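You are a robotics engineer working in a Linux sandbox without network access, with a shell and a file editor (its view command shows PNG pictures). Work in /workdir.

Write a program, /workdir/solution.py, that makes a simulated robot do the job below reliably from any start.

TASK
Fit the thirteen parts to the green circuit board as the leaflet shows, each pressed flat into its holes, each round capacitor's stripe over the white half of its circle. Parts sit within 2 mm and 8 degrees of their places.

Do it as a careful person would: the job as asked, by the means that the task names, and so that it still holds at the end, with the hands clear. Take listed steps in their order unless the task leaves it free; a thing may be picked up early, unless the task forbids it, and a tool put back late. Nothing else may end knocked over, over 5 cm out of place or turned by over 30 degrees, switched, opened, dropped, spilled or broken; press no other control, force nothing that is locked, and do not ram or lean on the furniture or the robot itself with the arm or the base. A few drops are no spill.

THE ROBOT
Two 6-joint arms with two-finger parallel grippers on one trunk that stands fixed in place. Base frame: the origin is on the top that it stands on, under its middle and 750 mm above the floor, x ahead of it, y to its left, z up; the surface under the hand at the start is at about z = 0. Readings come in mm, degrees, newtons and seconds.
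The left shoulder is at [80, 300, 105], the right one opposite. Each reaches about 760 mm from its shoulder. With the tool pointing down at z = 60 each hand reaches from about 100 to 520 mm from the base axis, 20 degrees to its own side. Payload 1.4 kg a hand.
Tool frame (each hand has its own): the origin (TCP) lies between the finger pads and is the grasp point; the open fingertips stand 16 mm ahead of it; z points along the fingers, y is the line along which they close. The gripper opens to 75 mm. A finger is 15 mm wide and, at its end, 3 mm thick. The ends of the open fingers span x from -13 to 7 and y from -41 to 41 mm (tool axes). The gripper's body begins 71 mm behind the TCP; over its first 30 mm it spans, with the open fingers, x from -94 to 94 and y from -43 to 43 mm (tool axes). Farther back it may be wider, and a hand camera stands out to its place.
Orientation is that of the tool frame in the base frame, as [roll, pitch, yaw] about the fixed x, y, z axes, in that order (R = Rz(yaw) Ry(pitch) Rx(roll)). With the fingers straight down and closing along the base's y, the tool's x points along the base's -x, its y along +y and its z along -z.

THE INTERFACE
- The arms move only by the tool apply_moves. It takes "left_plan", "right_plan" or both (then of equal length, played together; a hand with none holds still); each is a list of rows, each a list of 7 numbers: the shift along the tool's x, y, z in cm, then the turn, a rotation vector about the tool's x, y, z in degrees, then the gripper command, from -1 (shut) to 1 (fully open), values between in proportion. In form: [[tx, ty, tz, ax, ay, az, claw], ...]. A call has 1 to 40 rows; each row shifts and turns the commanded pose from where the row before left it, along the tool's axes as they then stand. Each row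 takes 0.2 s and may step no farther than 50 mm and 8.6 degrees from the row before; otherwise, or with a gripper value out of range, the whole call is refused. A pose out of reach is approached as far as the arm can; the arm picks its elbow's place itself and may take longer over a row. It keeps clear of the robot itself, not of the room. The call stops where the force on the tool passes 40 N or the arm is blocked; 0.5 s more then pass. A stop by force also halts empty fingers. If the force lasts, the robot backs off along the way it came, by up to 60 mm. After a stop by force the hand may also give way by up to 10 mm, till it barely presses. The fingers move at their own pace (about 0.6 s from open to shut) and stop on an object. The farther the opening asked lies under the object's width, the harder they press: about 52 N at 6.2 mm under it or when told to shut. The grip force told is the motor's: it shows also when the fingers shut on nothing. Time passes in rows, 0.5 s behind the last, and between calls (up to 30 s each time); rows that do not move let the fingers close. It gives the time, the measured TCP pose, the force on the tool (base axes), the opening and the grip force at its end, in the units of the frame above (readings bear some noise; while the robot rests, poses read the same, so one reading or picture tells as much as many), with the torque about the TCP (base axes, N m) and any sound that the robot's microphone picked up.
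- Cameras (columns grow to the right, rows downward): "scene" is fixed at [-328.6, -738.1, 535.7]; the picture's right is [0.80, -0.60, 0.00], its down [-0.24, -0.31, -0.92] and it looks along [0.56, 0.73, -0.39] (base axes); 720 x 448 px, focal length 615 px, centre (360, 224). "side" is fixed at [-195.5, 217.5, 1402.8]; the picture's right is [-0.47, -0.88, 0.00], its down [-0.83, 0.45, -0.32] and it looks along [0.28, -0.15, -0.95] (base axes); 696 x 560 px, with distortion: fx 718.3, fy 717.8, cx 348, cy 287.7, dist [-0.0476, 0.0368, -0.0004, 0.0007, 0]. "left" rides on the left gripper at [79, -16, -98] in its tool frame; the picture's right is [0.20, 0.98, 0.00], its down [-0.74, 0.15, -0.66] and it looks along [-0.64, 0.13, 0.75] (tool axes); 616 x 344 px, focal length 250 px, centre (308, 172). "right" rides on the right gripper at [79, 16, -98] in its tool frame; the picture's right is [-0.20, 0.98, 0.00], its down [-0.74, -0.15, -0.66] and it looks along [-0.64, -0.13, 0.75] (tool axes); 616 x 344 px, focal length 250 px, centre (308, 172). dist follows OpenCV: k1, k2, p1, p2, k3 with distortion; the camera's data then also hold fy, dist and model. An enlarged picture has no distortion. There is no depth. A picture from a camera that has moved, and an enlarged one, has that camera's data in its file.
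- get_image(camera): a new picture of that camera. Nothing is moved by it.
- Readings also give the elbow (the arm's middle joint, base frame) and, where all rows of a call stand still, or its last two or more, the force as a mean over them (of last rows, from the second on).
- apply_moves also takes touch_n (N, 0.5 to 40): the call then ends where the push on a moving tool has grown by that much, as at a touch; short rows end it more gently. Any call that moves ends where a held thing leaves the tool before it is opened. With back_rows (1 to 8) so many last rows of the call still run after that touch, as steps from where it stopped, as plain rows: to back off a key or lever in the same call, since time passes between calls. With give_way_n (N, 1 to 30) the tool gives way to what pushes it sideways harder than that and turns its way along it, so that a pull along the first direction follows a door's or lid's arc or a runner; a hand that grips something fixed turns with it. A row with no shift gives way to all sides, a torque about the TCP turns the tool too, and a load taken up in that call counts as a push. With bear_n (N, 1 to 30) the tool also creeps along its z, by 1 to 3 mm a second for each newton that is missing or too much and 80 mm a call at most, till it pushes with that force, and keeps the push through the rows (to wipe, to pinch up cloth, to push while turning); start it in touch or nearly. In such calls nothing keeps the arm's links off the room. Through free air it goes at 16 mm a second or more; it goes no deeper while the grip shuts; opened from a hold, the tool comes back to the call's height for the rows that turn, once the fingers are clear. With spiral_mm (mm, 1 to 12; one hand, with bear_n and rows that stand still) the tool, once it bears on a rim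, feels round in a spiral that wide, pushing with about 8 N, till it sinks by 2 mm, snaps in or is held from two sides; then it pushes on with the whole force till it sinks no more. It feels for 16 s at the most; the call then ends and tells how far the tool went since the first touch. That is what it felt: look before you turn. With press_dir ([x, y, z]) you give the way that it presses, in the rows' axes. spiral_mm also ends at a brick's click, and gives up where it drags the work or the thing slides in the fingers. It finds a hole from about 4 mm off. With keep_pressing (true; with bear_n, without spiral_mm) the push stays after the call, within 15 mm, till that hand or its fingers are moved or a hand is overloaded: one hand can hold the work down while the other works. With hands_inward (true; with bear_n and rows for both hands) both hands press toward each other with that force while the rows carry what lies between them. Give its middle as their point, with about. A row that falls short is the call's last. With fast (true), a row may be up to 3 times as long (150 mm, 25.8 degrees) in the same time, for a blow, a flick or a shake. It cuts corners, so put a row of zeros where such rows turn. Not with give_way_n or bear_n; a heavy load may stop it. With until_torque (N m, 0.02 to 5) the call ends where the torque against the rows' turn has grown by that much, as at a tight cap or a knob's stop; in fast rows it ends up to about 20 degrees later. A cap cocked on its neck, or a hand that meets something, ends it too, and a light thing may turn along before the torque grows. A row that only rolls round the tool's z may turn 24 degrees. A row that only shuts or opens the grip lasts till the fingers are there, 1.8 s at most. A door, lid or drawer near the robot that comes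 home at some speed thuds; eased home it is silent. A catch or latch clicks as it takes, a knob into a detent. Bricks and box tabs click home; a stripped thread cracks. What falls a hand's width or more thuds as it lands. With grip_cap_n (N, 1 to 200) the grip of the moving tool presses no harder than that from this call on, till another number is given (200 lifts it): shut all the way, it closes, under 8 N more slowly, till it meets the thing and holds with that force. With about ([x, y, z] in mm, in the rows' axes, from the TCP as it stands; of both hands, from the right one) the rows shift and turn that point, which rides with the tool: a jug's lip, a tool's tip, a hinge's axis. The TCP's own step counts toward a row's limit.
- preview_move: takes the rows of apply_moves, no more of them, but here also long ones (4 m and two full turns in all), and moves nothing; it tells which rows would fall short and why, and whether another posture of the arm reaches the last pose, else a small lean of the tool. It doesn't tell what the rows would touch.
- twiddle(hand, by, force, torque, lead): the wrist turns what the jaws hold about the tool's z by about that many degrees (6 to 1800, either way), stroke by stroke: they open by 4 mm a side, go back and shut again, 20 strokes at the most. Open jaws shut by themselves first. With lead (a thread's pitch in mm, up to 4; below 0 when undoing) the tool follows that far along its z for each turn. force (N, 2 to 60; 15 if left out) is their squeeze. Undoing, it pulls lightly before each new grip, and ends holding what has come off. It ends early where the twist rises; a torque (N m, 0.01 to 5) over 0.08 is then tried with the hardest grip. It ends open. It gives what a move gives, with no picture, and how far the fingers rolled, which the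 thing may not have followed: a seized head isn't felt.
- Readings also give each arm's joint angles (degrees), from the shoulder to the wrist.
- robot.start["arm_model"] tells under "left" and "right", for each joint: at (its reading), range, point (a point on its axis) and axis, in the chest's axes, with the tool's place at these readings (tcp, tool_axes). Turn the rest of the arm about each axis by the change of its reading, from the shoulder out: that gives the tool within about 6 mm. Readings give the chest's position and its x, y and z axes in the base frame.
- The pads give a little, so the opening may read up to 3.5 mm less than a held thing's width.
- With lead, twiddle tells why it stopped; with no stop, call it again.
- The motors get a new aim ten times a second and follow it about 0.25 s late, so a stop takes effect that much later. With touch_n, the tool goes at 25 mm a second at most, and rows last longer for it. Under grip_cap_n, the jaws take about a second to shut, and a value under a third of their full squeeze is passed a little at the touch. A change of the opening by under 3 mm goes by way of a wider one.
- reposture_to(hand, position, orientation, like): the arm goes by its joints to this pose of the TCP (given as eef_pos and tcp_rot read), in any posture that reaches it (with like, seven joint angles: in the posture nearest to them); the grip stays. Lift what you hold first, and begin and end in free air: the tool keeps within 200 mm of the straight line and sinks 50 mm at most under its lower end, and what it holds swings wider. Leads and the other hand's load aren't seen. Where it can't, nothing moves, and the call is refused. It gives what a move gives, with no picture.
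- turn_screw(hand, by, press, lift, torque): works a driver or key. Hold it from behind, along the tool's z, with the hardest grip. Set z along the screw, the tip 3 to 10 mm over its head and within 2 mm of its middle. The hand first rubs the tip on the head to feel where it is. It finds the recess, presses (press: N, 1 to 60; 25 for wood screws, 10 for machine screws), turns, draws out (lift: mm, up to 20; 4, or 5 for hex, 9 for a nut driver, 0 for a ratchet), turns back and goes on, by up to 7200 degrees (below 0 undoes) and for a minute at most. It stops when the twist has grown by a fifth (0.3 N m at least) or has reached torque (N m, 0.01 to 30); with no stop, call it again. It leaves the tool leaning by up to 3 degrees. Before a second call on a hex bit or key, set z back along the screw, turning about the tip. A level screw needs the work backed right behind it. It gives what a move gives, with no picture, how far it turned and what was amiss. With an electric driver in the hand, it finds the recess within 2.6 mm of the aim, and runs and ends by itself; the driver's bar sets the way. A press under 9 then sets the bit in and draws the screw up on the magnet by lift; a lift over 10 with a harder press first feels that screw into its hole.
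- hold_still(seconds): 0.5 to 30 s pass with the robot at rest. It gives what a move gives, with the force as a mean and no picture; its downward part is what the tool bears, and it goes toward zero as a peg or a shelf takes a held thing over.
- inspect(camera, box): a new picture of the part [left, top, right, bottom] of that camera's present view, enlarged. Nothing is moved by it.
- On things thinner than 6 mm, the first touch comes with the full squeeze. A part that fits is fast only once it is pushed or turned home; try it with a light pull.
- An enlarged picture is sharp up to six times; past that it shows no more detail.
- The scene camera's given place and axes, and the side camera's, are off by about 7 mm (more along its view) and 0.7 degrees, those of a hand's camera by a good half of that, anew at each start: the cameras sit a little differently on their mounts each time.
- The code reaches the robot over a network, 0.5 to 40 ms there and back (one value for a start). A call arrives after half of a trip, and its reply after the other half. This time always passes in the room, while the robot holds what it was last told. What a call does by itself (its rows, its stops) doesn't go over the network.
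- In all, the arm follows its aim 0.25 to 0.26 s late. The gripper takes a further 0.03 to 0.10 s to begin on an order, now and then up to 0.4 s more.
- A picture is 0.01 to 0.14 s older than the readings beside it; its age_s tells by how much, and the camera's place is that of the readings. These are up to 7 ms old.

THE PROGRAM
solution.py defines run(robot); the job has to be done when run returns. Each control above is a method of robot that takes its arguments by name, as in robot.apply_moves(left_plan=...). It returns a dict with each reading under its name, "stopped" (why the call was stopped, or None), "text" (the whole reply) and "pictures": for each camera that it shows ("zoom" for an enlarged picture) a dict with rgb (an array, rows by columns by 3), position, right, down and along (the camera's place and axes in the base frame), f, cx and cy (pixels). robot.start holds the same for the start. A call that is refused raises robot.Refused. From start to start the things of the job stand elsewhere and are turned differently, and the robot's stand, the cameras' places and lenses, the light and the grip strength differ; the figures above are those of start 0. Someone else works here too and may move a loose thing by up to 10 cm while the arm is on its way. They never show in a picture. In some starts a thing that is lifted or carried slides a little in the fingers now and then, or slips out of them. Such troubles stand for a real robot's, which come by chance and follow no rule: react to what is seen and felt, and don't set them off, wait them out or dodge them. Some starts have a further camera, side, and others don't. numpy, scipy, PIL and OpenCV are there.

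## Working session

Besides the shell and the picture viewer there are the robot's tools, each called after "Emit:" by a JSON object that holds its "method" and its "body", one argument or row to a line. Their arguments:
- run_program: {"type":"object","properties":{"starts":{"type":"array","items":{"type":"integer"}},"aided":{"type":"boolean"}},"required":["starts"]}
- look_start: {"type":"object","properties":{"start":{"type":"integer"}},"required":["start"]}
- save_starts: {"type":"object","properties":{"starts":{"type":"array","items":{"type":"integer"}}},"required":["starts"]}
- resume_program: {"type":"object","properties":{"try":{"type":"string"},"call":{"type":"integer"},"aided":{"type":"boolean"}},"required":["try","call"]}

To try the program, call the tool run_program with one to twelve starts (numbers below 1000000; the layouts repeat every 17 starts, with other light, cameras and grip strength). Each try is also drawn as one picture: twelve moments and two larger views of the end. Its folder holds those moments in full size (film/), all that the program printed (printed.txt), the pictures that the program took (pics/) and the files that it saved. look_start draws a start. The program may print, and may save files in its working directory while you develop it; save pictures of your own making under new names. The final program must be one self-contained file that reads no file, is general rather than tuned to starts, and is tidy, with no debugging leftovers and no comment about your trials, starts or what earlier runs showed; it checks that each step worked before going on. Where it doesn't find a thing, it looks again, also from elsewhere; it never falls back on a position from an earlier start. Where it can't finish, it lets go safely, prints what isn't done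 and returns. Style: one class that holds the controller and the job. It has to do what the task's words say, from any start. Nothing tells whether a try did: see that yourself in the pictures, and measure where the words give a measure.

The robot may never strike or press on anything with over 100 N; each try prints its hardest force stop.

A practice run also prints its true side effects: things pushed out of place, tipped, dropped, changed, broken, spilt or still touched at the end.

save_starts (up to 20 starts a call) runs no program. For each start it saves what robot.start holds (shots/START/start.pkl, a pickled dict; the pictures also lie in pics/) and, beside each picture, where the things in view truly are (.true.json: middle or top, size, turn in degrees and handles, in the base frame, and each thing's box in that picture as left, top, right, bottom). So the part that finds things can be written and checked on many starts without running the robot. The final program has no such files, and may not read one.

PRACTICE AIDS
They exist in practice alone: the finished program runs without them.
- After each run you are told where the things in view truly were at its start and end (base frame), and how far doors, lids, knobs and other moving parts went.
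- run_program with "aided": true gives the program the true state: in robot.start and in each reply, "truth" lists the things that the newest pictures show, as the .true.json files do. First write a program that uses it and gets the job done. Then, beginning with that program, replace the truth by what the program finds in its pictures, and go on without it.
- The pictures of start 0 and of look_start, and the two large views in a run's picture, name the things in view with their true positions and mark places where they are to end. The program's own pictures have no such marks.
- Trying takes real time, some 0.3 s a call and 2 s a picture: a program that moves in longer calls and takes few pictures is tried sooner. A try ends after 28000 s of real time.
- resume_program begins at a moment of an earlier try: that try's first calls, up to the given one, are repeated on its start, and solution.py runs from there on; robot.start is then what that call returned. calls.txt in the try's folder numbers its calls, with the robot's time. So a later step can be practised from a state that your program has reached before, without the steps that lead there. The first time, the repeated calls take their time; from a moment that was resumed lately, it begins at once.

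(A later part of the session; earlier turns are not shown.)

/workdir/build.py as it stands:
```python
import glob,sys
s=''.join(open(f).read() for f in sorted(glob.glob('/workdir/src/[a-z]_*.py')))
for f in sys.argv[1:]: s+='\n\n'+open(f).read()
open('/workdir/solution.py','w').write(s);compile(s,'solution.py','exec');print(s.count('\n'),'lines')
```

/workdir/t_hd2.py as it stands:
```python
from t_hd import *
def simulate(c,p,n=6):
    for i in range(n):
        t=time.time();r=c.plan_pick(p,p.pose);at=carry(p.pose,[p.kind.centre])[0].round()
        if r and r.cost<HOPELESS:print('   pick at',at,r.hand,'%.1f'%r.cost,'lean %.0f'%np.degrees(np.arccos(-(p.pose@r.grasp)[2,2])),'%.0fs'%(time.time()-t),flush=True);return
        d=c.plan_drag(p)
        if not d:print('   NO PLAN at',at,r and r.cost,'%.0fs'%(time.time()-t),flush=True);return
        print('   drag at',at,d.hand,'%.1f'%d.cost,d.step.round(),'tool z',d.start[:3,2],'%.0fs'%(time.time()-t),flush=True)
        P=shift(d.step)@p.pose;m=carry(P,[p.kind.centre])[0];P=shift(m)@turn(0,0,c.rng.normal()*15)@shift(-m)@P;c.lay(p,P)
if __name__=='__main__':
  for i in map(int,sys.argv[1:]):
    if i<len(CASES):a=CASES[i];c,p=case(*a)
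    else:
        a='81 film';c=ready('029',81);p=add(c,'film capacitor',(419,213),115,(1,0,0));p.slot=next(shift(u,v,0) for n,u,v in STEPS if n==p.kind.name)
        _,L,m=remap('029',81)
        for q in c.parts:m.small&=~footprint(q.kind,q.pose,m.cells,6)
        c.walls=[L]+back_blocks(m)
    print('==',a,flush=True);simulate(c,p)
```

```bash
cd /workdir; cat src/q_handle.py
```

```text
    # ------------------------------------------------------------ watching a part

    def view_of(self, hand, part, P, margin=12.0):
        model = part.kind.model
        return self.look(hand, carry(P, [model.middle])[0], 2 * (model.radius + margin))

    def regard(self, hand, part, P, covariance, search):
        """A part's pose as a hand's camera shows it, some mm at most from where it should be."""
        view = self.screen(self.view_of(hand, part, P, 8 + search), part, fixtures=True)
        fit = follow_part(part.kind, view, P, covariance, search)
        if not convincing(fit):
            raise Missing(f"the {part.kind.name} is not where it was")
        return fit.pose

    def regard_held(self, hand, part, depth=0.2, view=None):
        """Find how a part lies in the fingers. Its distance from the camera is known to a depth already."""
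        kind = part.kind
        view = view or self.view_of(hand, part, self.tool(hand) @ part.grip)
        P = view.tool @ squared(kind, part.grip)
        ray = unit(carry(P, [kind.model.middle])[0] - view.camera[:3, 3])
        fits = []
        for loose in (1.0, 3.5):
            covariance = doubts(view.tool, np.full(3, 2.0 * loose), (1.5, 5 * loose, 1.5))
            covariance[:3, :3] += (depth ** 2 - 4) * loose ** 2 * np.outer(ray, ray)
            covariance[3:, 3:] += 50 * kind.round * np.outer(P[:3, 2], P[:3, 2])
            fits.append(follow_part(kind, view, P, covariance, 3 * loose))
            if convincing(fits[0], 0.62):
                break
        fit = best_fit(fits)
        if not convincing(fit):
            raise Trouble(f"the {kind.name} doesn't show in the {hand} hand")
        found = fit.pose @ unrolled(kind, fit.pose, P) if part.shown else fit.pose
        part.grip = inv(view.tool) @ found
        return found

    def register(self, view, hiding=(), slid=np.zeros(3)):
        """Set a close view right by the board's print, and with it its arm's pose until that travels on.

        The print may also seem to have slid by some vector.
        """
        seen, fits = screened(self.screen(view), hiding), []
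        seen.doubt = 1e-3
        guesses = [self.board] + [shift(slid) @ self.board] * bool(slid.any())
        for stages, guess in product((WIDE, FAR + WIDE), guesses):
            prior = belief(guess, doubts(guess, (2.5, 2.5, 2.5), (0.3, 0.3, 0.4)))
            fits += filter(None, [refine(self.rimmed_model, guess, [seen], stages + FINE, prior)])
            if fits and fits[-1].support > 0.6:
                break
        fit = max(fits, key=lambda fit: fit.support, default=None)
        if not fit or fit.support < 0.45 or np.linalg.eigvalsh(np.linalg.inv(fit.spread)[:2, :2])[0] < 60:
            raise Trouble("the board's print doesn't show")
        self.arm[view.hand].foot, view.tool, view.camera = self.board @ inv(fit.pose) @ np.array([view.foot, view.tool, view.camera])
        view.doubt = 0.12
        view.screens = [self.fingers(view.hand, view.tool), *view.screens[1:]]
        return fit

    def regard_site(self, hand, part, site, pushing=False):
        """See a held part and the board at once, with the other hand's camera too if that watches: the part's pose and the eye's."""
        model, foot, former = part.kind.model, self.arm[hand].foot, part.grip
        view = self.look(hand, carry(self.tool(hand) @ part.grip, [[0, 0, 4]])[0], 95)
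        P = self.regard_held(hand, part, view=self.screen(view))
        self.register(view, [(P, model.body)], (P - site.seat)[:3, 3] * (pushing, pushing, 0))
        site.crossed = False
        with suppress(Trouble):
            if site.watched:
                self.regard_across(part, view, former)
                site.crossed = True
        if pushing:
            self.arm[hand].foot = foot
        return view.tool @ part.grip, view.camera

    def regard_across(self, part, own, former):
        """Settle how a part lies in the fingers, by a registered view of its own hand's and one of the other hand's."""
        kind, P = part.kind, own.tool @ part.grip
        middle = carry(P, [kind.model.middle])[0]
        side = self.look(OTHER[own.hand], middle - 8 * UP, 105)
        self.register(side, [(P, kind.model.body)])
        views = [self.screen(own), self.screen(side)]
        ray = unit(middle - own.camera[:3, 3])
        covariance = doubts(own.tool, (0.8, 0.8, 0.8), (1.5, 4, 1.5))
        covariance[:3, :3] += 9 * np.outer(ray, ray)
        covariance[3:, 3:] += 25 * kind.round * np.outer(P[:3, 2], P[:3, 2])
        first = follow_part(kind, views[1], P, covariance, 5)
        starts = (first.pose if first else P, FINE[:1]), (own.tool @ former, FINE[:1]), (own.tool @ former, WIDE[1:])
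        maps = [cue_maps(view, middle, kind.model.radius + 8) for view in views]
        fit = best_fit(polish(kind.model, T, views, maps, stages + FINE, belief(P, covariance), np.zeros((2, 2))) for T, stages in starts)
        if not (first and convincing(fit, 0.47)):
            raise Trouble(f"the {kind.name} doesn't show from the side")
        part.grip = inv(own.tool) @ fit.pose @ unrolled(kind, fit.pose, P)

    def lookouts(self, hand, part, seat, count=70):
        """Postures from which the other hand's camera tells best how far from this hand's camera a part at its seat is."""
        other, model, T = OTHER[hand], part.kind.model, seat @ inv(part.grip)
        middle = carry(seat, [model.middle])[0]
        ray = unit(middle - (T @ self.arm[hand].mount)[:3, 3])
        self.width[other] = OPEN
        q, eyes = self.viewpoints(other, corners(25, 25, 10) + middle, 150, 620, (24, 75), 60000, 28.0)
        near = ramp(np.linalg.norm(eyes - middle, axis=1), 800, 230)
        chosen = np.argsort(-near * np.linalg.norm(np.cross(unit(eyes - middle), ray), axis=1) * self.rng.uniform(0.5, 1, len(q)))[:count]
        view = Record(balls=self.shadow(hand, self.solve(hand, T)[0]))
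        view.screens = [self.fingers(hand, T)] + [(p.pose, p.kind.model.body) for p in self.parts if p.fitted]
        lines = carry(self.board, self.print_model.edges[::4, :3])
        lines, worth = lines[np.linalg.norm(lines - middle, axis=1) < 80], []
        for eye in eyes[chosen]:
            view.camera = shift(eye)
            points, along, weight = seen_edges(model, carry(inv(seat), [eye])[0])
            points = carry(seat, points)
            telling = weight * (unit(np.cross(along @ seat[:3, :3].T, points - eye)) @ ray) ** 2 @ unscreened(view, points)
            worth.append(np.tanh(telling / 30) * np.tanh(unscreened(view, lines).sum() * unit(eye - middle)[2] / 50))
        return q[chosen], unit(eyes[chosen] - middle), near[chosen] * worth

    def post_watcher(self, hand, part, site):
        """Bring the other hand's camera to where it shows a held part over its seat, if that can be done."""
        q, outlooks, worth = self.lookouts(hand, part, site.seat)
        for _ in range(min(4, len(q))):
            k = np.argmax(worth)
            worth *= 1 - 0.7 * ramp(outlooks @ outlooks[k], 0.93, 0.99)
            with suppress(NoWay):
                self.travel(OTHER[hand], q[k])
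                site.watched = True
                self.regard_site(hand, part, site)
                if site.crossed:
                    return

    def view_pins(self, hand, part, P, earlier):
        """A view of a held part's pins by the other hand's camera: from in line with them if that can be had, and from a new side."""
        other = OTHER[hand]
        self.width[other] = OPEN
        q, eyes = self.viewpoints(other, carry(P, part.kind.tips), 150, 260, (30, 62), 24000, axes=P[:3, :3] @ TOOL_DOWN)
        outlooks = unit(carry(inv(P), eyes))
        cost = np.linalg.norm(eyes - P[:3, 3], axis=1) + np.abs(q - self.true_joints(other)).max(1)
        cost += 400 * part.kind.round * (ramp(np.abs(outlooks[:, 1]), 0.1, 0.9) + ramp(outlooks[:, 2], -0.68, -0.1))
        for view in earlier:
            cost += 120 * ramp(outlooks @ unit(carry(inv(P), [view.camera[:3, 3]])[0]), 0.96, 0.99)
        for k in np.argsort(cost)[:12:4]:
            with suppress(NoWay):
                self.travel(other, q[k])
                return self.view_of(other, part, P, 18)
        raise NoWay(f"the {other} camera can't get at the {part.kind.name}")

    def present(self, hand, part):
        """Show a held part's pins to the other hand's camera, to learn how it is turned."""
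        kind, other = part.kind, OTHER[hand]
        self.rest(other)
        T, q = self.middle_stances(hand)
        P = T @ part.grip
        away = (P[:, :3, 2] * unit((BASE_X + 60, SIDE[other] * BASE_Y, 330) - P[:, :3, 3])).sum(1)
        k = np.argmin(4 * away + np.abs(q - self.true_joints(hand)).max(1) / 100 + np.abs(P[:, 2, 3] - 150) / 150 + self.ill_fame(hand, T))
        self.goals.append((hand, T[k]))
        self.travel(hand, q[k])
        views = [self.view_of(hand, part, self.tool(hand) @ part.grip)]
        P = self.regard_held(hand, part, view=views[0])
        views.append(self.view_pins(hand, part, P, []))
        views[1].doubt = 2.5
        maps = [cue_maps(view, carry(P, [kind.model.middle])[0], kind.model.radius + 10) for view in views]
        fit = find_pose(kind, views, maps, [P])
        if fit and kind.round:
            fit = settle_roll(kind, fit, views, maps)
        if not convincing(fit):
            raise Trouble(f"the {kind.name} doesn't show to the {other} camera")
        found = fit.pose @ turn(0, 0, self.finer_roll(hand, part, fit.pose, views[1:]) if kind.round else 0)
        part.grip = part.grip @ shift(kind.centre) @ pose((inv(P) @ found)[:3, :3]) @ shift(-kind.centre)
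        part.shown = True

    def finer_roll(self, hand, part, P, views):
        """How far a round part that is held up is rolled from the pose P, by its pins in some views and as many more as it takes."""
        rolls, weights = np.array([(0.0, 0.16 if part.kind.striped else 0.04), pin_roll(part.kind, views[0], P)]).T
        with suppress(NoWay):
            while weights.sum() < 0.9 and len(views) < 4:
                views = views + [self.view_pins(hand, part, P @ turn(0, 0, np.average(rolls, weights=weights)), views)]
                rolls, weights = np.c_[(rolls, weights), pin_roll(part.kind, views[-1], P)]
        return np.average(rolls, weights=weights)

    # ------------------------------------------------------------ taking and letting go

    def lay(self, part, P):
        part.pose, part.block = P, part_block(part.kind, P)

    def holder(self, part):
        return next((hand for hand in HANDS if self.held[hand] is part), None)

    def is_between_fingers(self, hand, kind, grip):
        return abs(self.opening(hand) + 1.2 - grasp_width(kind, inv(grip))) < 3.6

    def check_hold(self, hand):
        """Note where a part has left the fingers, if it has."""
        part = self.held[hand]
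        if part and not self.is_between_fingers(hand, part.kind, part.grip):
            self.held[hand] = None
            if not self.holder(part):
                self.lay(part, self.tool(hand) @ part.grip)
                part.sure = False
            self.set_fingers(hand, self.width[hand] + 6)
            raise Trouble(f"the {part.kind.name} has left the {hand} fingers")

    def grasp(self, hand, part, P):
        """Shut the fingers on a part that is at P."""
        grip, width = squared(part.kind, inv(self.tool(hand)) @ P), self.width[hand]
        try:
            self.set_fingers(hand, 0.0)
            if not self.is_between_fingers(hand, part.kind, grip):
                raise Missing(f"the {hand} fingers missed the {part.kind.name}")
        except Trouble:
            self.set_fingers(hand, width)
            raise
        self.held[hand], self.width[hand] = part, self.opening(hand)
        part.grip, part.block, part.shown, part.strikes = grip, None, False, 0

    def let_go(self, hand, extra):
        """Stop pushing, and open the fingers by so much more than the held part's width."""
        self.relax(hand)
        self.held[hand] = None
        self.set_fingers(hand, self.width[hand] + 1.2 + extra)

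    def rise(self, hand, height):
        """Go straight up, or as much that way as the arm can."""
        T = self.tool(hand)
        inward = unit(((BASE_X, SIDE[hand] * BASE_Y, 0) - T[:3, 3]) * (1, 1, 0))
        goals = pose(None, [share * height * (UP + slant * inward) for slant in (0, 0.3, -0.3, 0.8) for share in (1, 0.7)]) @ T
        self.glide(hand, goals[np.argmax(np.minimum(self.solve(hand, goals)[1], 0))], 9.0)

    def pick(self, part, plan):
        hand, kind = plan.hand, part.kind
        self.rest(OTHER[hand])
        T = part.pose @ plan.grasp
        widths = np.minimum(plan.opening + np.array([0, 5, 10]), OPEN)
        self.width[hand] = roomiest(widths, skin_gaps(np.array([T] * 3), widths, self.blocks(part)))
        back = self.lift_for(hand, T)
        self.approach(hand, self.hover_for(hand, T, back), T)
        covariance = doubts(np.eye(4), (3, 3, 1), (2, 2, 4))
        covariance[3:, 3:] += 100 * kind.round * np.outer(part.pose[:3, 2], part.pose[:3, 2])
        P = self.regard(hand, part, part.pose, covariance, 8)
        T = P @ unrolled(kind, P, part.pose) @ plan.grasp
        self.lay(part, P)
        self.dock(hand, self.hover_for(hand, T, back), T, (2.0, 1.3, 1.2))
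        self.grasp(hand, part, P)
        part.handovers = 0
        with suppress(Stopped):
            self.rise(hand, 30)
        if not self.work_loose(hand, T):
            self.let_go(hand, 7)
            self.lay(part, P)
            self.goals = []
            raise Missing(f"the {kind.name} is stuck")
        self.regard_held(hand, part, 1.2)

    def work_loose(self, hand, T):
        """Whether a part that was grasped at T has come away. One that is stuck in the foam creeps out under a steady pull."""
        def is_free():
            self.check_hold(hand)
            return distance(self.tool(hand), T) > 12

        q = self.solve(hand, T)[0]
        for force in PULLS:
            if is_free():
                return True
            ways = [share * unit(UP - slant * T[:3, 2]) for share in (1, 0.8, 0.6, 0.4) for slant in (0, 1, 4)]
            leads = np.array([push_leads(hand, q, (0, 0, TIP / 2), force * way) for way in ways])
            safe = (distance(self.tool_at(hand, q + leads), T) < 85) & (self.clearance(hand, q + leads) > 3)
            with suppress(Stopped):
                self.strain(hand, q, leads[np.argmax(safe) if safe.any() else -1])
                for _ in range(50):
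                    if not is_free():
                        self.reply = self.robot.hold_still(seconds=8)
                break
        return is_free()

    def drag(self, part, plan):
        """Shove a part along the bench; stop where it catches on something."""
        hand = plan.hand
        self.rest(OTHER[hand])
        self.width[hand] = 0.0
        hover = self.hover_for(hand, plan.start, self.lift_for(hand, plan.start))
        self.approach(hand, hover, plan.start)
        self.failures.append((hand, plan.start))
        self.dock(hand, hover, plan.start, (2.5, 2.5, 2.0))
        part.sure = False
        for T in blend(plan.start, plan.end, np.linspace(0, 1, int(distance(plan.start, plan.end) / 20) + 2)[1:]):
            self.glide(hand, T, 4.0)
            if distance(self.tool(hand), T) > 12:
                break
        self.lay(part, shift(plan.step + (self.tool(hand) - plan.end)[:3, 3] * (1, 1, 0)) @ part.pose)
        self.glide(hand, shift(4 * UP - 4 * unit(plan.step)) @ self.tool(hand))
        self.rise(hand, 40)

    def hand_over(self, giver, part, plan):
        taker, kind = OTHER[giver], part.kind
        self.rest(taker)
        grip = part.grip
        self.goals.append((giver, self.tool_at(giver, plan.joints)))
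        self.travel(giver, plan.joints)
        P = self.regard_held(giver, part)
        if distance(grip, part.grip) > 1.5 or angle_between(grip, part.grip) > 12:
            return
        widths = np.minimum(grasp_width(kind, plan.taken) + np.array([12, 18, 24]), OPEN)
        way_in = part.grip @ plan.taken @ pose(None, [(0, 0, -back) for back in (0, 10, 20)])
        room = [hand_gaps(giver, self.width[giver], taker, width, way_in) for width in widths]
        self.width[taker] = roomiest(widths, np.min(np.divide(room, [[1], [3]]), axis=(1, 2)))
        self.approach(taker, P @ plan.taken @ shift(0, 0, -48), P @ plan.taken)
        covariance = doubts(np.eye(4), (2.5, 2.5, 2.5), (1.5, 1.5, 1.5))
        seen = self.regard(taker, part, P, covariance, 9)
        self.glide(taker, seen @ unrolled(kind, seen, P) @ plan.taken @ shift(0, 0, -24))
        seen = self.regard(taker, part, P, covariance, 9)
        T = seen @ unrolled(kind, seen, P) @ plan.taken
        self.dock(taker, self.hover_for(taker, T, -28 * T[:3, 2]), T, (1.2, 1.2, 1.2))
        self.grasp(taker, part, seen)
        self.let_go(giver, 12)
        self.glide(taker, self.tool(taker) @ shift(0, 0, -45), 8.0)
        part.handovers += 1
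        self.check_hold(taker)
        self.regard_held(taker, part, 1.2)

    def put_down(self, hand, part, count=3000):
        """Lay a held part on a free spot of the bench, as near to a resting pose as the grip allows."""
        kind = part.kind
        spots = self.rng.uniform((100, -450, 0), (420, 450, 0), (count, 3))
        R = axis_rot(2, self.rng.uniform(0, 360, count)) @ TOOL_DOWN @ axis_rot(1, self.rng.uniform(-40, 40, count))
        T = pose(R, spots - R @ carry(part.grip, [kind.centre])[0])
        part_low = carry(T @ part.grip, np.r_[kind.body, kind.tips])[..., 2].min(1)
        low = np.minimum(part_low, carry(T, finger_skin(round(self.width[hand]))[:, :3])[..., 2].min(1) - 1)
        T[:, 2, 3] -= low
        P = T @ part.grip
        tilt = np.degrees(np.arccos(np.clip(P[:, 2, :3] @ kind.rests[:, 2, :3].T, -1, 1))).min(1)
        cost = self.spot_cost(part, spots) + tilt / 10 + (part_low - low) / 4 + np.abs(spots[:, 1]) / 120
        cost += self.pose_cost(hand, part, shift(0, 0, 3) @ T, np.full(count, self.width[hand] + 12))
        cost[floor_heights(self.fixtures, spots) > 0] = np.inf
        k = np.argmin(cost)
        if not np.isfinite(cost[k]):
            raise Trouble(f"no free spot for the {kind.name}")
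        self.rest(OTHER[hand])
        self.approach(hand, shift(0, 0, 35) @ T[k], T[k])
        self.glide(hand, shift(0, 0, -2) @ T[k], 6.0)
        self.let_go(hand, 12)
        self.lay(part, P[k])
        part.sure = False
        self.rise(hand, 45)

    # ------------------------------------------------------------ fitting a held part

    def landing(self, hand, part, seat, q):
        """How far the shoulder must turn from true joint angles to lower the pins to the board, the pace of that, and their miss."""
        def tips(q):
            return carry(inv(seat) @ self.tool_at(hand, q) @ part.grip, part.kind.tips)

        sink = (tips(q) - tips(q + SHOULDER))[:, 2].mean()
        way = tips(q)[:, 2].min() / sink
        return Record(way=way, sink=sink, miss=np.linalg.norm((tips(q + SHOULDER * way) - part.kind.tips)[:, :2], axis=1).max())

    def line_up(self, hand, part, site, doubt):
        """Poise the pins so that the shoulder alone can lower them into their holes.

        Joints stick and slip on small moves, so the hand comes in anew until it lands well. Gives the shoulder's way to go.
        """
        seat, askew = site.seat @ doubt, None
        for attempt in range(14):
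            q = self.solve(hand, seat @ shift(0, 0, PIN_LENGTH) @ inv(part.grip))[0]
            poised = self.tool_at(hand, q - SHOULDER * 4.5 / self.landing(hand, part, seat, q).sink)
            askew = inv(poised) @ self.hover_for(hand, poised, 9 * UP) if askew is None else askew
            self.glide(hand, poised @ askew)
            self.glide(hand, poised, 5.0, site.bias)
            tolerance = 0.45 + 0.05 * attempt
            site.bias = np.clip(site.bias + max(0.7 - 0.1 * attempt, 0.35) * self.joint_miss(hand, poised), -1.5, 1.5)
            if self.landing(hand, part, seat, self.true_joints(hand)).miss < tolerance + 0.15:
                self.regard_site(hand, part, site)
            landing = self.landing(hand, part, seat, self.true_joints(hand))
            if landing.miss < tolerance + 0.1:
                break
        return landing.way + 2.0 / landing.sink

    def press(self, hand, T, point, force):
        """Push down with a point of the tool frame, by a force once the tool is at T, or as hard as the arm gets to."""
        q = self.solve(hand, T)[0]
        with suppress(Stopped):
            self.strain(hand, q, push_leads(hand, q, point, -force * UP))

    def push_home(self, hand, part, site):
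        """Press harder and harder while the pins are seen to go in; True if the part snaps home or looks it."""
        for force in PUSHES:
            self.press(hand, site.seat @ inv(part.grip), part.grip[:3, 3], force)
            if part.fast:
                if force > PUSHES[0]:
                    return True
                continue
            P, eye = self.regard_site(hand, part, site, True)
            state = seating(part.kind, site.seat, P, eye, 0.3 if site.crossed else 3.0)
            if not (state.entered if force == PUSHES[0] else state.deep):
                return False
        return True

    def insert(self, hand, part):
        kind = part.kind
        slot = part.slot @ kind.symmetries[np.argmin(self.slot_costs(hand, part, inv(part.grip)[None]))]
        site = Record(seat=self.board @ slot, watched=False, crossed=False, bias=np.zeros(6))
        self.rest(OTHER[hand])
        self.approach(hand, shift(0, 0, 45) @ site.seat @ inv(part.grip), site.seat @ inv(part.grip))
        self.regard_site(hand, part, site)
        for attempt in range(8):
            self.resume(hand, after=40)
            self.glide(hand, shift(0, 0, 16) @ site.seat @ inv(part.grip), 7.0)
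            self.check_hold(hand)
            self.regard_site(hand, part, site)
            if not site.crossed and attempt % 3 == 0:
                self.post_watcher(hand, part, site)
            way = self.line_up(hand, part, site, shift(*self.rng.normal(size=2) * (0.35 if site.crossed else 0.8) * (attempt > 2), 0))
            start, part.fast = self.aimed_joints(hand), False
            way += (self.joints(hand) - start + friction_lag(hand, start)) @ SHOULDER
            self.follow(hand, start + SHOULDER * np.linspace(0, way, 5)[1:, None])
            if self.push_home(hand, part, site):
                return self.release(hand, part, slot)
            self.relax(hand)
            self.rise(hand, 14)
        self.rise(hand, 25)
        part.shown = False
        raise Trouble(f"the {kind.name} did not go into its holes")

    def release(self, hand, part, slot):
        """Let go of a part that sits in its holes, and get clear of it."""
        T, width = self.tool(hand), self.width[hand] + 6
        spare = skin_gaps(T[None], width, [p.block for p in self.parts if p.block])[0]
        self.lay(part, self.board @ slot)
        part.seat, part.fitted, part.sure = slot, True, False
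        self.goals = []
        self.let_go(hand, 5 + np.clip(2 * (spare - 2), 0, 6))
        self.rise(hand, 12 + carry(part.pose, part.kind.body)[:, 2].max() - carry(T, [[0, 0, TIP]])[0, 2])

    def tamp(self, part, count=300):
        """Press with shut fingertips on a part that sits in its place but was not heard to snap home, or to stay so."""
        tip, top = np.array([TIP_MIDDLE, 0, TIP]), carry(part.pose, [2 * part.kind.centre])[0]
        leans, yaws = (axis_rot(2, self.rng.uniform(0, 360, count)) for _ in range(2))
        T = pose(rot(leans[:, :, 0] * self.rng.uniform(0, 25, (count, 1))) @ yaws @ TOOL_DOWN, top) @ shift(-tip)
        costs = np.array([self.pose_cost(hand, part, T, np.zeros(count)) for hand in HANDS])
        if np.isfinite(costs.min()):
            which, k = np.unravel_index(np.argmin(costs), costs.shape)
            hand, poised = HANDS[which], shift(0, 0, 5) @ T[k]
            self.rest(OTHER[hand])
            self.width[hand] = 0.0
            hover = self.hover_for(hand, poised, 20 * UP)
            self.approach(hand, hover, T[k])
            with suppress(Trouble):
                self.register(self.look(hand, top - 15 * UP, 120))
            self.dock(hand, hover, poised, (1.2, 1.2, 2.0))
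            self.glide(hand, T[k], 3.0)
            self.press(hand, T[k], tip, PUSHES[1])
            self.relax(hand)
            part.fast, part.sure = True, False
            self.rise(hand, 30)
        else:
            part.fast = True

    def measure(self, part):
        """How a part stands against its place on the board, as seen from two sides; None if it doesn't show there."""
        kind, seat = part.kind, self.board @ part.seat
        middle = carry(seat, [kind.model.middle])[0]
        views = self.two_views(middle, 100)
        for view in views:
            self.register(view)
        views = [self.screen(view, part) for view in views]
        maps = [cue_maps(view, middle, kind.model.radius + 8) for view in views]
        prior, slides = belief(seat, doubts(seat, (2, 2, 3), (5, 5, 8))), np.zeros((len(views), 2))
        fit = best_fit(polish(kind.model, seat @ shift(0, 0, lift), views, maps, stages + FINE, prior, slides)
                       for lift, stages in ((0, FINE[:1]), (0, WIDE), (PIN_LENGTH, WIDE)))
        if fit and kind.striped:
            fit = settle_roll(kind, fit, views, maps)
        if not convincing(fit):
            return None
        return inv(seat) @ fit.pose @ (np.eye(4) if kind.striped else unrolled(kind, fit.pose, seat))

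    def verify(self, part):
        """Count a part as loose again unless one of two looks shows it flat and straight in its place."""
        findings = []
        for _ in range(2):
            found = self.measure(part)
            if found is not None:
                findings.append(found)
                if sits_well(found):
                    part.sure = True
                    return
        part.sure = bool(findings) or part.fast
        if findings or not part.fast:
            part.fitted = False
            self.lay(part, self.board @ part.seat @ findings[-1] if findings else part.pose)
            raise Trouble(f"the {part.kind.name} doesn't sit well")
```

```bash
cd /workdir; cat src/r_job.py src/o_survey.py src/j_bench.py; cat t_hd.py t_pl3.py
```

```text
    # ------------------------------------------------------------ the job

    def take(self, part):
        """Pick a loose part up, or shove it to where that is easier."""
        plan = self.plan_pick(part, part.pose)
        on_board = covered(self.fixtures[2], part.pose[:3, 3])
        shove = None if on_board or (plan and plan.cost < HOPELESS) else self.plan_drag(part)
        if shove:
            self.drag(part, shove)
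        elif plan:
            self.pick(part, plan)
        else:
            raise Missing(f"no hand can take the {part.kind.name}")

    def bring(self, hand, part):
        """Take a held part one step on toward its place."""
        grasp = inv(part.grip)[None]
        direct = self.slot_costs(hand, part, grasp).min() + hold_cost(part.kind, grasp)[0].clip(0, 5)
        handover = self.plan_handover(hand, part, grasp, np.zeros(1)) if direct > 4 and part.handovers < 2 else None
        if part.strikes > 3:
            self.put_down(hand, part)
        elif handover and handover.cost + 2 * part.handovers < direct:
            self.hand_over(hand, part, handover)
        elif not np.isfinite(direct):
            self.put_down(hand, part)
        elif not part.shown and (part.kind.round or part.strikes >= 1):
            self.present(hand, part)
        else:
            self.insert(hand, part)

    def find_again(self, part):
        self.forget(part)
        spot = carry(part.pose, [part.kind.centre])[0]
        fit = self.examine(spot, [part.kind], 8.0)
        if fit:
            self.take_in(fit)
        else:
            self.survey(spot)
            self.comb_board(spot, 90)

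    def advance(self, part):
        hand = self.holder(part)
        if hand:
            self.bring(hand, part)
        elif part.fitted and part.sure:
            self.tamp(part)
        elif part.fitted:
            self.verify(part)
        elif part.sure:
            self.take(part)
        else:
            self.find_again(part)

    def recover(self):
        """After a step went wrong: see what the hands still hold, and get them clear."""
        self.failures += self.goals
        for hand in sorted(HANDS, key=lambda hand: bool(self.held[hand])):
            with suppress(Trouble):
                self.check_hold(hand)
            with suppress(Trouble):
                if not self.held[hand] and distance(self.tool(hand), self.tool(OTHER[hand])) < 60:
                    self.glide(hand, self.tool(hand) @ shift(0, 0, -35))
                elif self.height(hand, self.true_joints(hand)) < CRUISE - 10:
                    self.rise(hand, 40)

    def occupant(self, slot):
        return next((part for part in self.parts if part.fitted and distance(part.slot, slot) < 1), None)

    def is_done(self, slot):
        part = self.occupant(slot)
        return bool(part) and part.sure and part.fast

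    def fit_step(self, name, slot):
        """Fit one part of a kind to a place and see that it sits there; False if that fails again and again."""
        self.failures, patience = [], 60.0
        while patience > 0:
            if self.is_done(slot):
                return True
            self.goals, part = [], self.occupant(slot)
            loose = (part for part in self.parts if part.kind.name == name and not part.fitted)
            part = part or min(loose, key=lambda part: (not self.holder(part), distance(part.pose, self.board @ slot)), default=None)
            patience -= 1 if part else 15
            try:
                if part:
                    part.slot = slot
                    self.advance(part)
                else:
                    self.survey()
                    if patience < 40:
                        self.comb_board(self.board[:3, 3], np.inf)
            except Trouble as trouble:
                self.report(trouble)
                if part and self.holder(part):
                    part.strikes += 0.4 if isinstance(trouble, NoWay) else 1
                elif part and isinstance(trouble, Missing):
                    part.sure = False
                self.recover()
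        return False

    def report(self, trouble):
        print(f"{self.reply['time_s']:.0f} s: {trouble}")

    def persist(self, action, *arguments):
        """Do something, with up to two more tries; False if none works."""
        for _ in range(3):
            self.goals = []
            try:
                action(*arguments)
                return True
            except Trouble as trouble:
                self.report(trouble)
                self.recover()
        return False

    def prepare(self):
        self.find_board()
        for hand in HANDS:
            self.calibrate(hand)
            self.white[hand] = grey_tint(self.look(hand).rgb)
        self.fixtures = fixture_blocks(self.board)

    def empty_hands(self):
        for hand in HANDS:
            if self.held[hand]:
                self.put_down(hand, self.held[hand])

    def go_over(self, steps):
        """See to it that each of some places has its part, fast and seen to sit well; False if there was nothing to do."""
        todo = [(name, slot) for name, slot in steps if not self.is_done(slot)]
        for name, slot in todo:
            self.fit_step(name, slot)
            self.persist(self.empty_hands)
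        return bool(todo)

    def work(self):
        steps = [(name, shift(u, v, 0)) for name, u, v in STEPS]
        if self.persist(self.withdraw) and self.persist(self.prepare):
            for step in steps:
                self.go_over([earlier for earlier in steps if self.occupant(earlier[1])] + [step])
            for part in self.parts:
                part.sure = False
            for _ in range(4):
                if not self.go_over(steps):
                    break
        for hand in HANDS:
            self.persist(self.rest, hand)
        undone = [name for name, slot in steps if not self.occupant(slot)]
        print("Not fitted: " + ", ".join(undone) if undone else "All parts are fitted.")


def run(robot):
    BoardFitter(robot).work()

    # ------------------------------------------------------------ finding the parts

    def scan(self, spots, count):
        """Whole pictures from above that between them show each of some spots from several places."""
        for hand in HANDS:
            self.rest(hand)
        hands, postures, eyes, worth = [], [], [], []
        for hand in (hand for hand in HANDS if not self.held[hand]):
            self.width[hand] = OPEN
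            q, places = (np.concatenate(a) for a in zip(*(self.viewpoints(hand, [spot], 230, 380, (60, 90), 300)
                                                          for spot in self.rng.choice(spots, 40))))
            rays = spots - places[:, None]
            steep = ramp(-unit(rays)[..., 2], 0.6, 0.9) * ramp(np.linalg.norm(rays, axis=-1), 600, 350)
            if self.leaflet:
                lines = spots[:, None] - rays[:, :, None] * np.array([[0.05], [0.15], [0.3], [0.5]])
                steep *= gaps(as_balls(lines), self.walls, 1.0) > 0
            hands += [hand] * len(q)
            postures += list(q)
            eyes += list(places)
            worth += list(steep * self.shown(hand, self.tool_at(hand, q), spots, 6))
        need, fresh, chosen, views = np.ones(len(spots)), np.ones(len(eyes)), [], []
        for _ in range(min(count, len(eyes))):
            k = np.argmax(fresh * (worth @ need))
            need *= 1 - 0.6 * worth[k]
            fresh *= ramp(np.linalg.norm(eyes - eyes[k], axis=1), 10, 130)
            chosen.append(k)
        for hand in HANDS:
            for _ in self.tour(hand, [postures[k] for k in chosen if hands[k] == hand]):
                views.append(self.look(hand))
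        return views

    def two_views(self, spot, span, hands=HANDS):
        """Close views of a spot from two sides, by the hand that gets there best."""
        for near, far in ((140, 230), (200, 340), (280, 480)):
            for hand in sorted(hands, key=lambda hand: (abs(spot[1] - SIDE[hand] * BASE_Y) - 120 * self.is_out(hand))):
                if self.held[hand]:
                    continue
                self.rest(OTHER[hand])
                self.width[hand] = OPEN
                q, eyes = self.viewpoints(hand, corners(16, 16, 10) + spot, near, far, (42, 85), 5000)
                outlooks, views = unit(eyes - spot), []
                cost = -4 * self.unblocked(spot, eyes) - 1.5 * outlooks[:, 2]
                for _ in range(4 if len(q) > 10 else 0):
                    k = np.argmin(cost + np.abs(q - self.true_joints(hand)).max(1) / 80)
                    apart = np.degrees(np.arccos(np.clip(outlooks @ outlooks[k], -1, 1)))
                    try:
                        self.travel(hand, q[k])
                    except NoWay:
                        cost += 3 * ramp(apart, 25, 10)
                        continue
                    views.append(self.look(hand, spot, span))
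                    views[-1].doubt = 0.8
                    if len(views) == 2:
                        return views
                    cost += 5 * ramp(apart, 45, 0)
        return []

    def unblocked(self, spot, eyes):
        """The share of the sight lines to a spot's surroundings that no obstacle crosses, for each eye."""
        ends = corners(9, 9, 0.0)[::2] + spot
        lines = ends[:, None] + unit(eyes[:, None] - ends)[:, :, None] * np.array([8, 16, 25, 36, 50, 75, 110.0])[:, None]
        blocks = [b for b in self.blocks() if gaps(as_balls(spot[None]), [b]) > 1]
        return (gaps(as_balls(lines), blocks, 5.0) > 0).mean(1)

    def screen(self, view, without=None, fixtures=False):
        """A view with the parts, and maybe the fixtures, that may hide things in it."""
        screens = [block_screen(b, 2.5) for b in self.fixtures[:3] if fixtures]
        for part in self.parts:
            pixel, depth = project(view, carry(part.pose, [part.kind.model.middle])[0])
            if part is not without and part.block and in_picture(view, pixel, -1.3 * part.kind.model.radius * view.f / max(depth, 40)):
                screens.append((part.pose, part.kind.model.body))
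        return screened(view, screens)

    def examine(self, spot, kinds, doubt=6.0):
        """Look closely at a spot; the best fit of one of some kinds of part there, or None."""
        floor = floor_heights(self.fixtures, spot)
        centre = np.r_[spot[:2], floor + 10]
        half = max(kind.model.radius for kind in kinds) + 2.5 * doubt
        views = [self.screen(view, fixtures=True) for view in self.two_views(centre, 2 * half)]
        if not views:
            return None
        maps = [cue_maps(view, centre, half) for view in views]
        trials = [(*rough_poses(kind, maps, centre, floor, self.rng, doubt, 4000), kind) for kind in kinds]
        fits = []
        for poses, _, kind in sorted(trials, key=lambda trial: -trial[1][0])[:3]:
            fit = find_pose(kind, views, maps, poses)
            if fit and fit.score > max([15] + [0.5 * other.score for other in fits]):
                fit = improve(kind, fit, views, maps, self.rng)
                fit.kind, fit.quality = kind, fit.support + 0.2 * fit.colour
                fits.append(fit)
        return best_fit(fit for fit in fits if fit.support > 0.44 and fit.quality > 0.52 and fit.score > 55)

    def lacking(self, quality=0.0):
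        """The kinds of which not all parts are found, by fits of some quality."""
        found = [part.kind.name for part in self.parts if part.quality > quality]
        return [kind for name, kind in self.kinds.items() if found.count(name) < [step[0] for step in STEPS].count(name)]

    def take_in(self, fit):
        """Note a part that was found. Of too many of one kind, the loose one that fits worst is dropped."""
        part = Record(kind=fit.kind, quality=fit.quality, slot=None, grip=None, fitted=False, fast=False, sure=True)
        self.lay(part, fit.pose)
        self.oddments = [b for b in self.oddments if not covered(b, fit.pose[:3, 3], 10)]
        wanted = any(kind is fit.kind for kind in self.lacking())
        self.parts.append(part)
        if not wanted:
            self.forget(min((p for p in self.loose() if p.kind is fit.kind), key=lambda p: p.quality))

    def loose(self):
        return [part for part in self.parts if not part.fitted and not self.holder(part)]

    def forget(self, part):
        self.parts = [other for other in self.parts if other is not part]

    def survey(self, around=None):
        """Look for the parts that are lacking, all over the bench or round a place."""
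        cells = bench_cells(self.board)
        spots = cells[15:190:13, 40:-35:13].reshape(-1, 3)
        if around is not None:
            spots = spots[np.argsort(np.linalg.norm(spots - around, axis=1))[:50]]
        views, first = self.scan(spots, 16 if around is None else 5), not self.leaflet
        if first:
            self.leaflet = find_leaflet(views, self.board, self.rng)
            self.walls = [self.leaflet, *back_blocks(self.board)]
        chart = chart_bench(views, cells, self.fixtures + self.fixed[1:], self.walls)
        for part in self.loose():
            if chart.odd[footprint(part.kind, part.pose, cells, 0)].mean() < 0.25:
                self.forget(part)
        tries = np.zeros(chart.odd.shape)
        place = self.board[:3, 3] if around is None else around
        unlikely = ramp(np.linalg.norm(cells - place, axis=-1), *((470, 520) if around is None else (110, 200)))
        for _ in range(32 if around is None else 6):
            for part in self.loose():
                chart.small &= ~footprint(part.kind, part.pose, cells, 6)
            depth = blob_depths(chart)
            merit = np.minimum(depth, 8) + 0.15 * depth - 6 * unlikely - 3 * tries
            merit[(depth < 5) | (cells[..., 0] > 515)] = -np.inf
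            near = 1 - np.linalg.norm(cells - self.tool(max(HANDS, key=self.is_out))[:3, 3], axis=-1) / 120
            k = np.unravel_index(np.argmax(merit + near * (merit > 8)), merit.shape)
            if merit[k] < (2 if self.lacking() else 7) or not self.lacking(0.68):
                break
            fit = self.examine(cells[k], self.kinds.values())
            if fit:
                self.take_in(fit)
            tries += np.linalg.norm(cells - cells[k], axis=-1) < (9 if fit else 12 + depth[k])
        if first:
            self.oddments = [b for b in blob_blocks(chart) if not any(covered(b, part.pose[:3, 3]) for part in self.parts)]

    def comb_board(self, around, radius):
        """Look for lacking parts on the board and its holder, where the map of the bench tells nothing."""
        spots = carry(self.board, [(u, v, 0) for u in np.linspace(-100, 100, 6) for v in (-40, 0, 40)])
        apart = np.linalg.norm((spots - around)[:, :2], axis=1)
        for spot in spots[np.argsort(apart)[:(apart < radius).sum()]]:
            fit = self.lacking() and self.examine(spot, self.lacking(), 12.0)
            if fit:
                self.take_in(fit)


# ---------------------------------------------------------------- a map of the bench

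CELL = 3.0
LEAFLET_HALF, LEAFLET_LEAN = 210.0, 28.0


def floor_heights(fixtures, spots):
    """The height of what lies under some spots."""
    return np.max([2 * b.half[2] * covered(b, spots) for b in fixtures], axis=0)


def fixture_blocks(board):
    """The two foam plates beside the board, its holder, and the four tabs that fix that to the bench."""
    base = board @ shift(0, 0, -board[2, 3])
    plates = [block(base @ shift(u, 0, 0), 83, 94, (0, 14)) for u in (-245, 245)]
    tabs = [block(base @ shift(u, v, 0), 13, 7, (0, 2.5)) for u, v in rectangle(109, 70)]
    return plates + [block(base, 123.5, 63.5, (0, board[2, 3]))] + tabs


def find_leaflet(views, board, rng):
    """A block over the leaflet, a card that leans back behind the board: where its blank rim stands out best in some views."""
    rim = np.array([(0, y, 0, 0, 0, 1) for y in np.linspace(-200, 200, 21)]
                   + [(0, side * LEAFLET_HALF, z, 0, -side, 0) for side in (-1, 1) for z in np.linspace(10, 160, 11)])
    whites = [np.log(cv2.blur(view.rgb.min(-1), (3, 3)) + np.float32(8)) for view in views]
    place = np.array([board[0, 3] + 125, board[1, 3], 0])
    for spread, inset, count in (((28, 90, 7), 6.0, 6000), ((6, 9, 1.5), 4.0, 600), ((2, 3, 0.5), 2.5, 300)):
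        places = place + rng.uniform(-1, 1, (count, 3)) * spread
        frames = pose(axis_rot(2, places[:, 2]) @ axis_rot(1, LEAFLET_LEAN), places * (1, 1, 0))
        sides, contrast = [carry(frames, rim[:, :3] + way * inset * rim[:, 3:]) for way in (1, -1)], np.zeros(count)
        for view, white in zip(views, whites):
            (inner, depth), (outer, _) = (project(view, points) for points in sides)
            shown = in_picture(view, inner) & in_picture(view, outer) & (depth > 60) & (depth < 550)
            contrast += (np.clip(sample(white, inner) - sample(white, outer), -0.25, 0.25) * shown).sum(1)
        place, frame = places[np.argmax(contrast)], frames[np.argmax(contrast)]
    margin = 3 + 40 * ramp(contrast.max(), 20, 8)
    return block(frame, (-margin, 300), LEAFLET_HALF + margin, (0, 302))


def card_block(frame, x, y):
    """A block over any card that leans back from x on, within a span of y."""
    return block(frame @ shift(x, 0, 0) @ turn(0, 18, 0), (0, 300), y, (0, 300))


def back_blocks(board):
    """Blocks over what stands to the sides of the leaflet: boxes to its left, a rack and its card far to the right; and over all beyond."""
    base = board @ shift(0, 0, -board[2, 3]) @ turn(0, 0, 90)
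    return [block(base, (122, 500), (272, 1500), (0, 71)), block(base, (130, 500), (-1500, -455), (0, 106)),
            card_block(base, 240, (-1500, -440)), card_block(base, 365, 1500)]


def bench_cells(board):
    """The middles of the map's cells: rows along x, columns along y."""
    x, y = np.meshgrid(np.arange(-45, 530, CELL), board[1, 3] + np.arange(-600, 600, CELL), indexing="ij")
    return np.dstack([x, y, 0 * x])


def covered(b, points, margin=0.0):
    """Which points lie over or under a block that stands upright."""
    return (np.abs((points - b.pose[:3, 3]) @ b.pose[:3, :2]) < b.half[:2] + margin).all(-1)


def block_screen(b, shrink=0.0):
    half = b.half - shrink
    points = lathe([(half[0], -half[2]), (half[0], half[2])], sides=10) if b.round else corners(*half)
    return b.pose, bundle([faces_of(points)])


def sight_weights(view, cells, screens):
    """The pixels at which a view shows the cells, and how much it counts for each."""
    pixels, depth = project(view, cells)
    rays = cells - view.camera[:3, 3]
    weight = ramp(-unit(rays)[..., 2], 0.35, 0.85) * ramp(np.linalg.norm(rays, axis=-1), 800, 350)
    shown = in_picture(view, pixels, 3) & (depth > 40) & (weight > 0)
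    shown[shown] = unscreened(view, cells[shown], 3.0)
    shown[shown] = unscreened(Record(camera=view.camera, balls=view.balls[:0], screens=screens), cells[shown])
    return pixels, weight * shown


def chart_bench(views, cells, fixtures, walls):
    """For each cell: how surely something lies on the bench or the plate there, and whether that is to be looked into."""
    on_plate = covered(fixtures[0], cells) | covered(fixtures[1], cells)
    points = cells + UP * (3 + 14 * on_plate[..., None])
    screens = [block_screen(b) for b in fixtures + walls]
    odd, total = np.zeros((2, *on_plate.shape))
    for view in views:
        pixels, weight = sight_weights(view, points, screens)
        slopes = np.sqrt(sum((cv2.Sobel(tones(view), cv2.CV_32F, *d, scale=0.125) ** 2).sum(-1) for d in ((1, 0), (0, 1))))
        rough, shade = sample(cv2.blur(slopes, (3, 3)), pixels), sample(tones(view), pixels)
        light, tint = shade[..., 0], shade[..., 1:] / shade[..., :1]
        for floor in (on_plate, ~on_plate):
            usual = floor & (weight > 0) & (cells[..., 0] < 380) & (rough < 0.02)
            if usual.sum() > 150:
                change, level = tint - np.median(tint[usual], axis=0), light / np.median(light[usual])
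                pale = ramp(level, 1.05, 1.15) * ramp(change[..., 1], 0.015, 0.035)
                signs = ramp(np.linalg.norm(change, axis=-1), 0.04, 0.08), ramp(rough / light, 0.02, 0.04), ramp(level, 0.72, 0.6)
                odd += weight * floor * np.maximum.reduce([*signs, pale])
                total += weight * floor
    open_air = gaps(as_balls(points)[:, :, None], walls) > 2
    odd = cv2.GaussianBlur(open_air * (odd + 0.02) / (total + 0.02), (0, 0), 0.7)
    _, patches, sizes, _ = cv2.connectedComponentsWithStats((odd <= 0.5).astype(np.uint8), connectivity=4)
    solid = (odd > 0.5) | (sizes[patches, cv2.CC_STAT_AREA] < 170)
    return Record(cells=cells, odd=odd, small=solid & (total > 0.03))


def blob_depths(chart):
    """How deep each cell lies inside a small thing."""
    return CELL * (cv2.distanceTransform(chart.small.astype(np.uint8), cv2.DIST_L2, 5) - 0.5)


def blob_blocks(chart):
    """Blocks over the small things on a chart."""
    blocks = []
    cores = (blob_depths(chart) > 8) & (chart.cells[..., 0] < 510)
    for outline in cv2.findContours(cores.astype(np.uint8), cv2.RETR_EXTERNAL, cv2.CHAIN_APPROX_SIMPLE)[0]:
        middle, sides, angle = cv2.minAreaRect(outline[:, 0, ::-1])
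        frame = shift(chart.cells[0, 0] + CELL * np.r_[middle, 0]) @ turn(0, 0, angle)
        blocks.append(block(frame, *(CELL * np.array(sides) / 2 + 7), (0, 30)))
    return blocks


def footprint(kind, P, cells, margin):
    """Which cells lie under a part, or within a margin of that."""
    outline = (carry(P, np.r_[kind.body, kind.tips])[:, :2] - cells[0, 0, :2]) / CELL
    mask = np.zeros(cells.shape[:2], np.uint8)
    cv2.fillConvexPoly(mask, cv2.convexHull(np.round(outline[:, ::-1]).astype(np.int32)), 1)
    return cv2.dilate(mask, np.ones((3, 3)), iterations=round(margin / CELL)) > 0
from t_pl3 import *
def margins(c,hand,part,T,widths):
    (q,above),room=c.solve(hand,np.stack([T,shift(0,0,35)@T]));M=np.full((len(T),5),np.nan);M[:,0]=room.min(0)-3
    k=np.flatnonzero(M[:,0]>0)
    if len(k):
        M[k,1]=skin_gaps(T[k],widths[k],c.blocks(part))-.3;M[k,2]=skin_gaps(shift(0,0,4)@T[k],widths[k],c.blocks(part))-.8
        balls=arm_balls(hand,c.arm[hand].foot,q[k],np.r_[hand_balls(hand),finger_balls(35)])
        M[k,3]=c.room_around(balls[:,:-14],c.blocks(part),c.body(OTHER[hand],REST))-4
        M[k,4]=c.guard_room(hand,np.stack([q[k],above[k]])).min(0)-1
    return M
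def case(run,s,name,near):
    c=ready(run,s);p=min((p for p in c.parts if p.kind.name.startswith(name)),key=lambda p:np.linalg.norm(p.pose[:2,3]-near))
    p.slot=next(shift(u,v,0) for n,u,v in STEPS if n==p.kind.name);return c,p
def add(c,name,xy,yaw,up):
    k=c.kinds[name];P=shift(*xy,0)@turn(0,0,yaw)@k.rests[np.argmax(k.rests[:,2,:3]@up)];P[:2,3]+=xy-carry(P,[k.centre])[0][:2]
    c.take_in(Record(kind=k,quality=1,pose=P));return c.parts[-1]
CASES=[('029',81,'silver',(156,262)),('029',82,'varistor',(437,59)),('029',83,'terminal',(502,-223)),('029',83,'inlet',(383,378)),('029',84,'film',(294,767)),('029',176,'film',(29,69)),('029',176,'small',(111,-229)),('029',177,'varistor',(37,163)),('029',177,'terminal',(7,-160))]
if __name__=='__main__':
  for a in CASES:
    c,p=case(*a);print('==',a,'z axis',p.pose[:3,2],'up',p.pose[2,:3])
    for hand in HANDS:
        G=grasps(p.kind,p.pose,65);G=G[(carry(p.pose@G,[[TIP_MIDDLE,0,TIP]])[:,0,2]>0)];G=G[np.isfinite(hold_cost(p.kind,G))]
        M=margins(c,hand,p,p.pose@G,grasp_width(p.kind,G)+7);ok=M>0
        if not ok[:,0].any():print('  ',hand,'unreachable');continue
        b=np.nanargmax(np.nan_to_num(M,nan=-99).min(1));T=p.pose@G[b]
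        print('  ',hand,len(G),'pass',ok.sum(0),'all',ok.all(1).sum(),'best',M[b].round(1),'tool z',T[:3,2])
from t_sv7 import *
import time
def ready(run,s):
    _,L,m=remap(run,s)
    fs=sorted(glob.glob(f'runs/{run}_start{s}/v/ck*.pkl'));c=restore(fs[1])
    for p in c.parts:m.small&=~footprint(p.kind,p.pose,m.cells,6)
    c.leaflet=L[0];c.walls=L;c.chart=m
    for h in HANDS:put(c,h,REST)
    if s==82:
        k=c.kinds['varistor'];P=shift(437,59,0)@turn(0,0,-84)@k.rests[np.argmin(np.abs(k.rests[:,2,0]-1))];P[:2,3]+=(437,59)-carry(P,[k.centre])[0][:2];c.take_in(Record(kind=k,quality=1,pose=P));c.oddments=[]
    return c
if __name__=='__main__':
  for a in sys.argv[1:]:
    run,s=a.split(':');s=int(s);c=ready(run,s);print('==',s,s%17,'board',c.board[:3,3],'leaflet y',c.leaflet.pose[1,3].round(),len(c.parts))
    for p in c.parts:
        p.slot=next(shift(u,v,0) for n,u,v in STEPS if n==p.kind.name);t=time.time();r=c.plan_pick(p,p.pose)
        if not r or r.cost>=19:
            d=None if r and r.cost<24 else c.plan_drag(p)
            print('  ',p.kind.name,carry(p.pose,[p.kind.centre])[0].round(),'uv',carry(inv(c.board)@p.pose,[p.kind.centre])[0].round()[:2],p.pose[2,:3],r and (r.hand,round(float(r.cost),1)),'drag',d and (d.hand,round(float(d.cost),1),d.step.round()),flush=True)
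```

```bash
cd /workdir; export OMP_NUM_THREADS=1; python3 - <<'E'
s=open('t_hd2.py').read()
s=s[:s.index("        _,L,m=remap")]+"    print('==',a,flush=True);simulate(c,p)\n"
open('t_hd2.py','w').write(s)
E
python3 build.py x_dev.py; (timeout 550 python3 t_hd2.py 9 0 1 2 3 > tmp/h1.txt 2>&1 &) ; timeout 550 python3 t_hd2.py 4 5 6 7 8 > tmp/h2.txt 2>&1; sleep 20; cat tmp/h1.txt tmp/h2.txt
```

```text
3028 lines
== 81 film
   drag at [419. 213.   5.] left 2.5 [20.  3.  0.] tool z [ 0.21 -0.19 -0.96] 1s
   drag at [439. 216.   5.] left 4.3 [20. -3.  0.] tool z [ 0.4  -0.08 -0.91] 1s
   NO PLAN at [458. 213.   5.] None 1s
== ('029', 81, 'silver', (156, 262))
   drag at [156. 262.   9.] right -10.9 [23. 19.  0.] tool z [-0.22  0.52 -0.82] 0s
   drag at [179. 281.   9.] left 0.2 [-16.  89.   0.] tool z [-0.14  0.3  -0.94] 0s
   drag at [164. 370.   9.] left -4.0 [30. 52.  0.] tool z [-0.25 -0.21 -0.95] 1s
   pick at [194. 422.   9.] left 7.2 lean 28 0s
== ('029', 82, 'varistor', (437, 59))
   drag at [437.  59.   4.] left -4.6 [-30.  -5.   0.] tool z [ 0.62  0.19 -0.76] 1s
   pick at [407.  54.   4.] right 7.5 lean 10 1s
== ('029', 83, 'terminal', (502, -223))
   drag at [ 502. -223.    4.] right -17.0 [-90.  -1.   0.] tool z [ 0.27  0.2  -0.94] 0s
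   pick at [ 412. -224.    4.] right 7.1 lean 40 1s
== ('029', 83, 'inlet', (383, 378))
   drag at [383. 378.   7.] left -6.5 [-11.  28.   0.] tool z [ 0.59  0.02 -0.81] 0s
   pick at [372. 406.   7.] left 11.5 lean 30 0s
== ('029', 84, 'film', (294, 767))
   drag at [294. 767.  11.] left -14.5 [-10.  28.   0.] tool z [ 0.09  0.32 -0.94] 0s
   drag at [284. 795.  11.] left 1.4 [-20.  -0.   0.] tool z [ 0.17  0.26 -0.95] 0s
   pick at [264. 795.  11.] left 18.7 lean 45 0s
== ('029', 176, 'film', (29, 69))
   drag at [29. 69.  5.] right -2.7 [ 46. -38.   0.] tool z [-0.19 -0.1  -0.98] 1s
   pick at [75. 30.  5.] right 12.3 lean 10 0s
== ('029', 176, 'small', (111, -229))
   drag at [ 111. -229.    7.] right -7.1 [-11.  59.   0.] tool z [-0.06 -0.52 -0.85] 0s
   pick at [ 100. -170.    7.] right 14.1 lean 0 2s
== ('029', 177, 'varistor', (37, 163))
   drag at [ 37. 163.   4.] left -10.0 [ 78. -46.   0.] tool z [ 0.07  0.01 -1.  ] 1s
   pick at [114. 118.   4.] left 3.3 lean 9 1s
== ('029', 177, 'terminal', (7, -160))
   pick at [   4. -163.    5.] left 8.6 lean 20 1s
```

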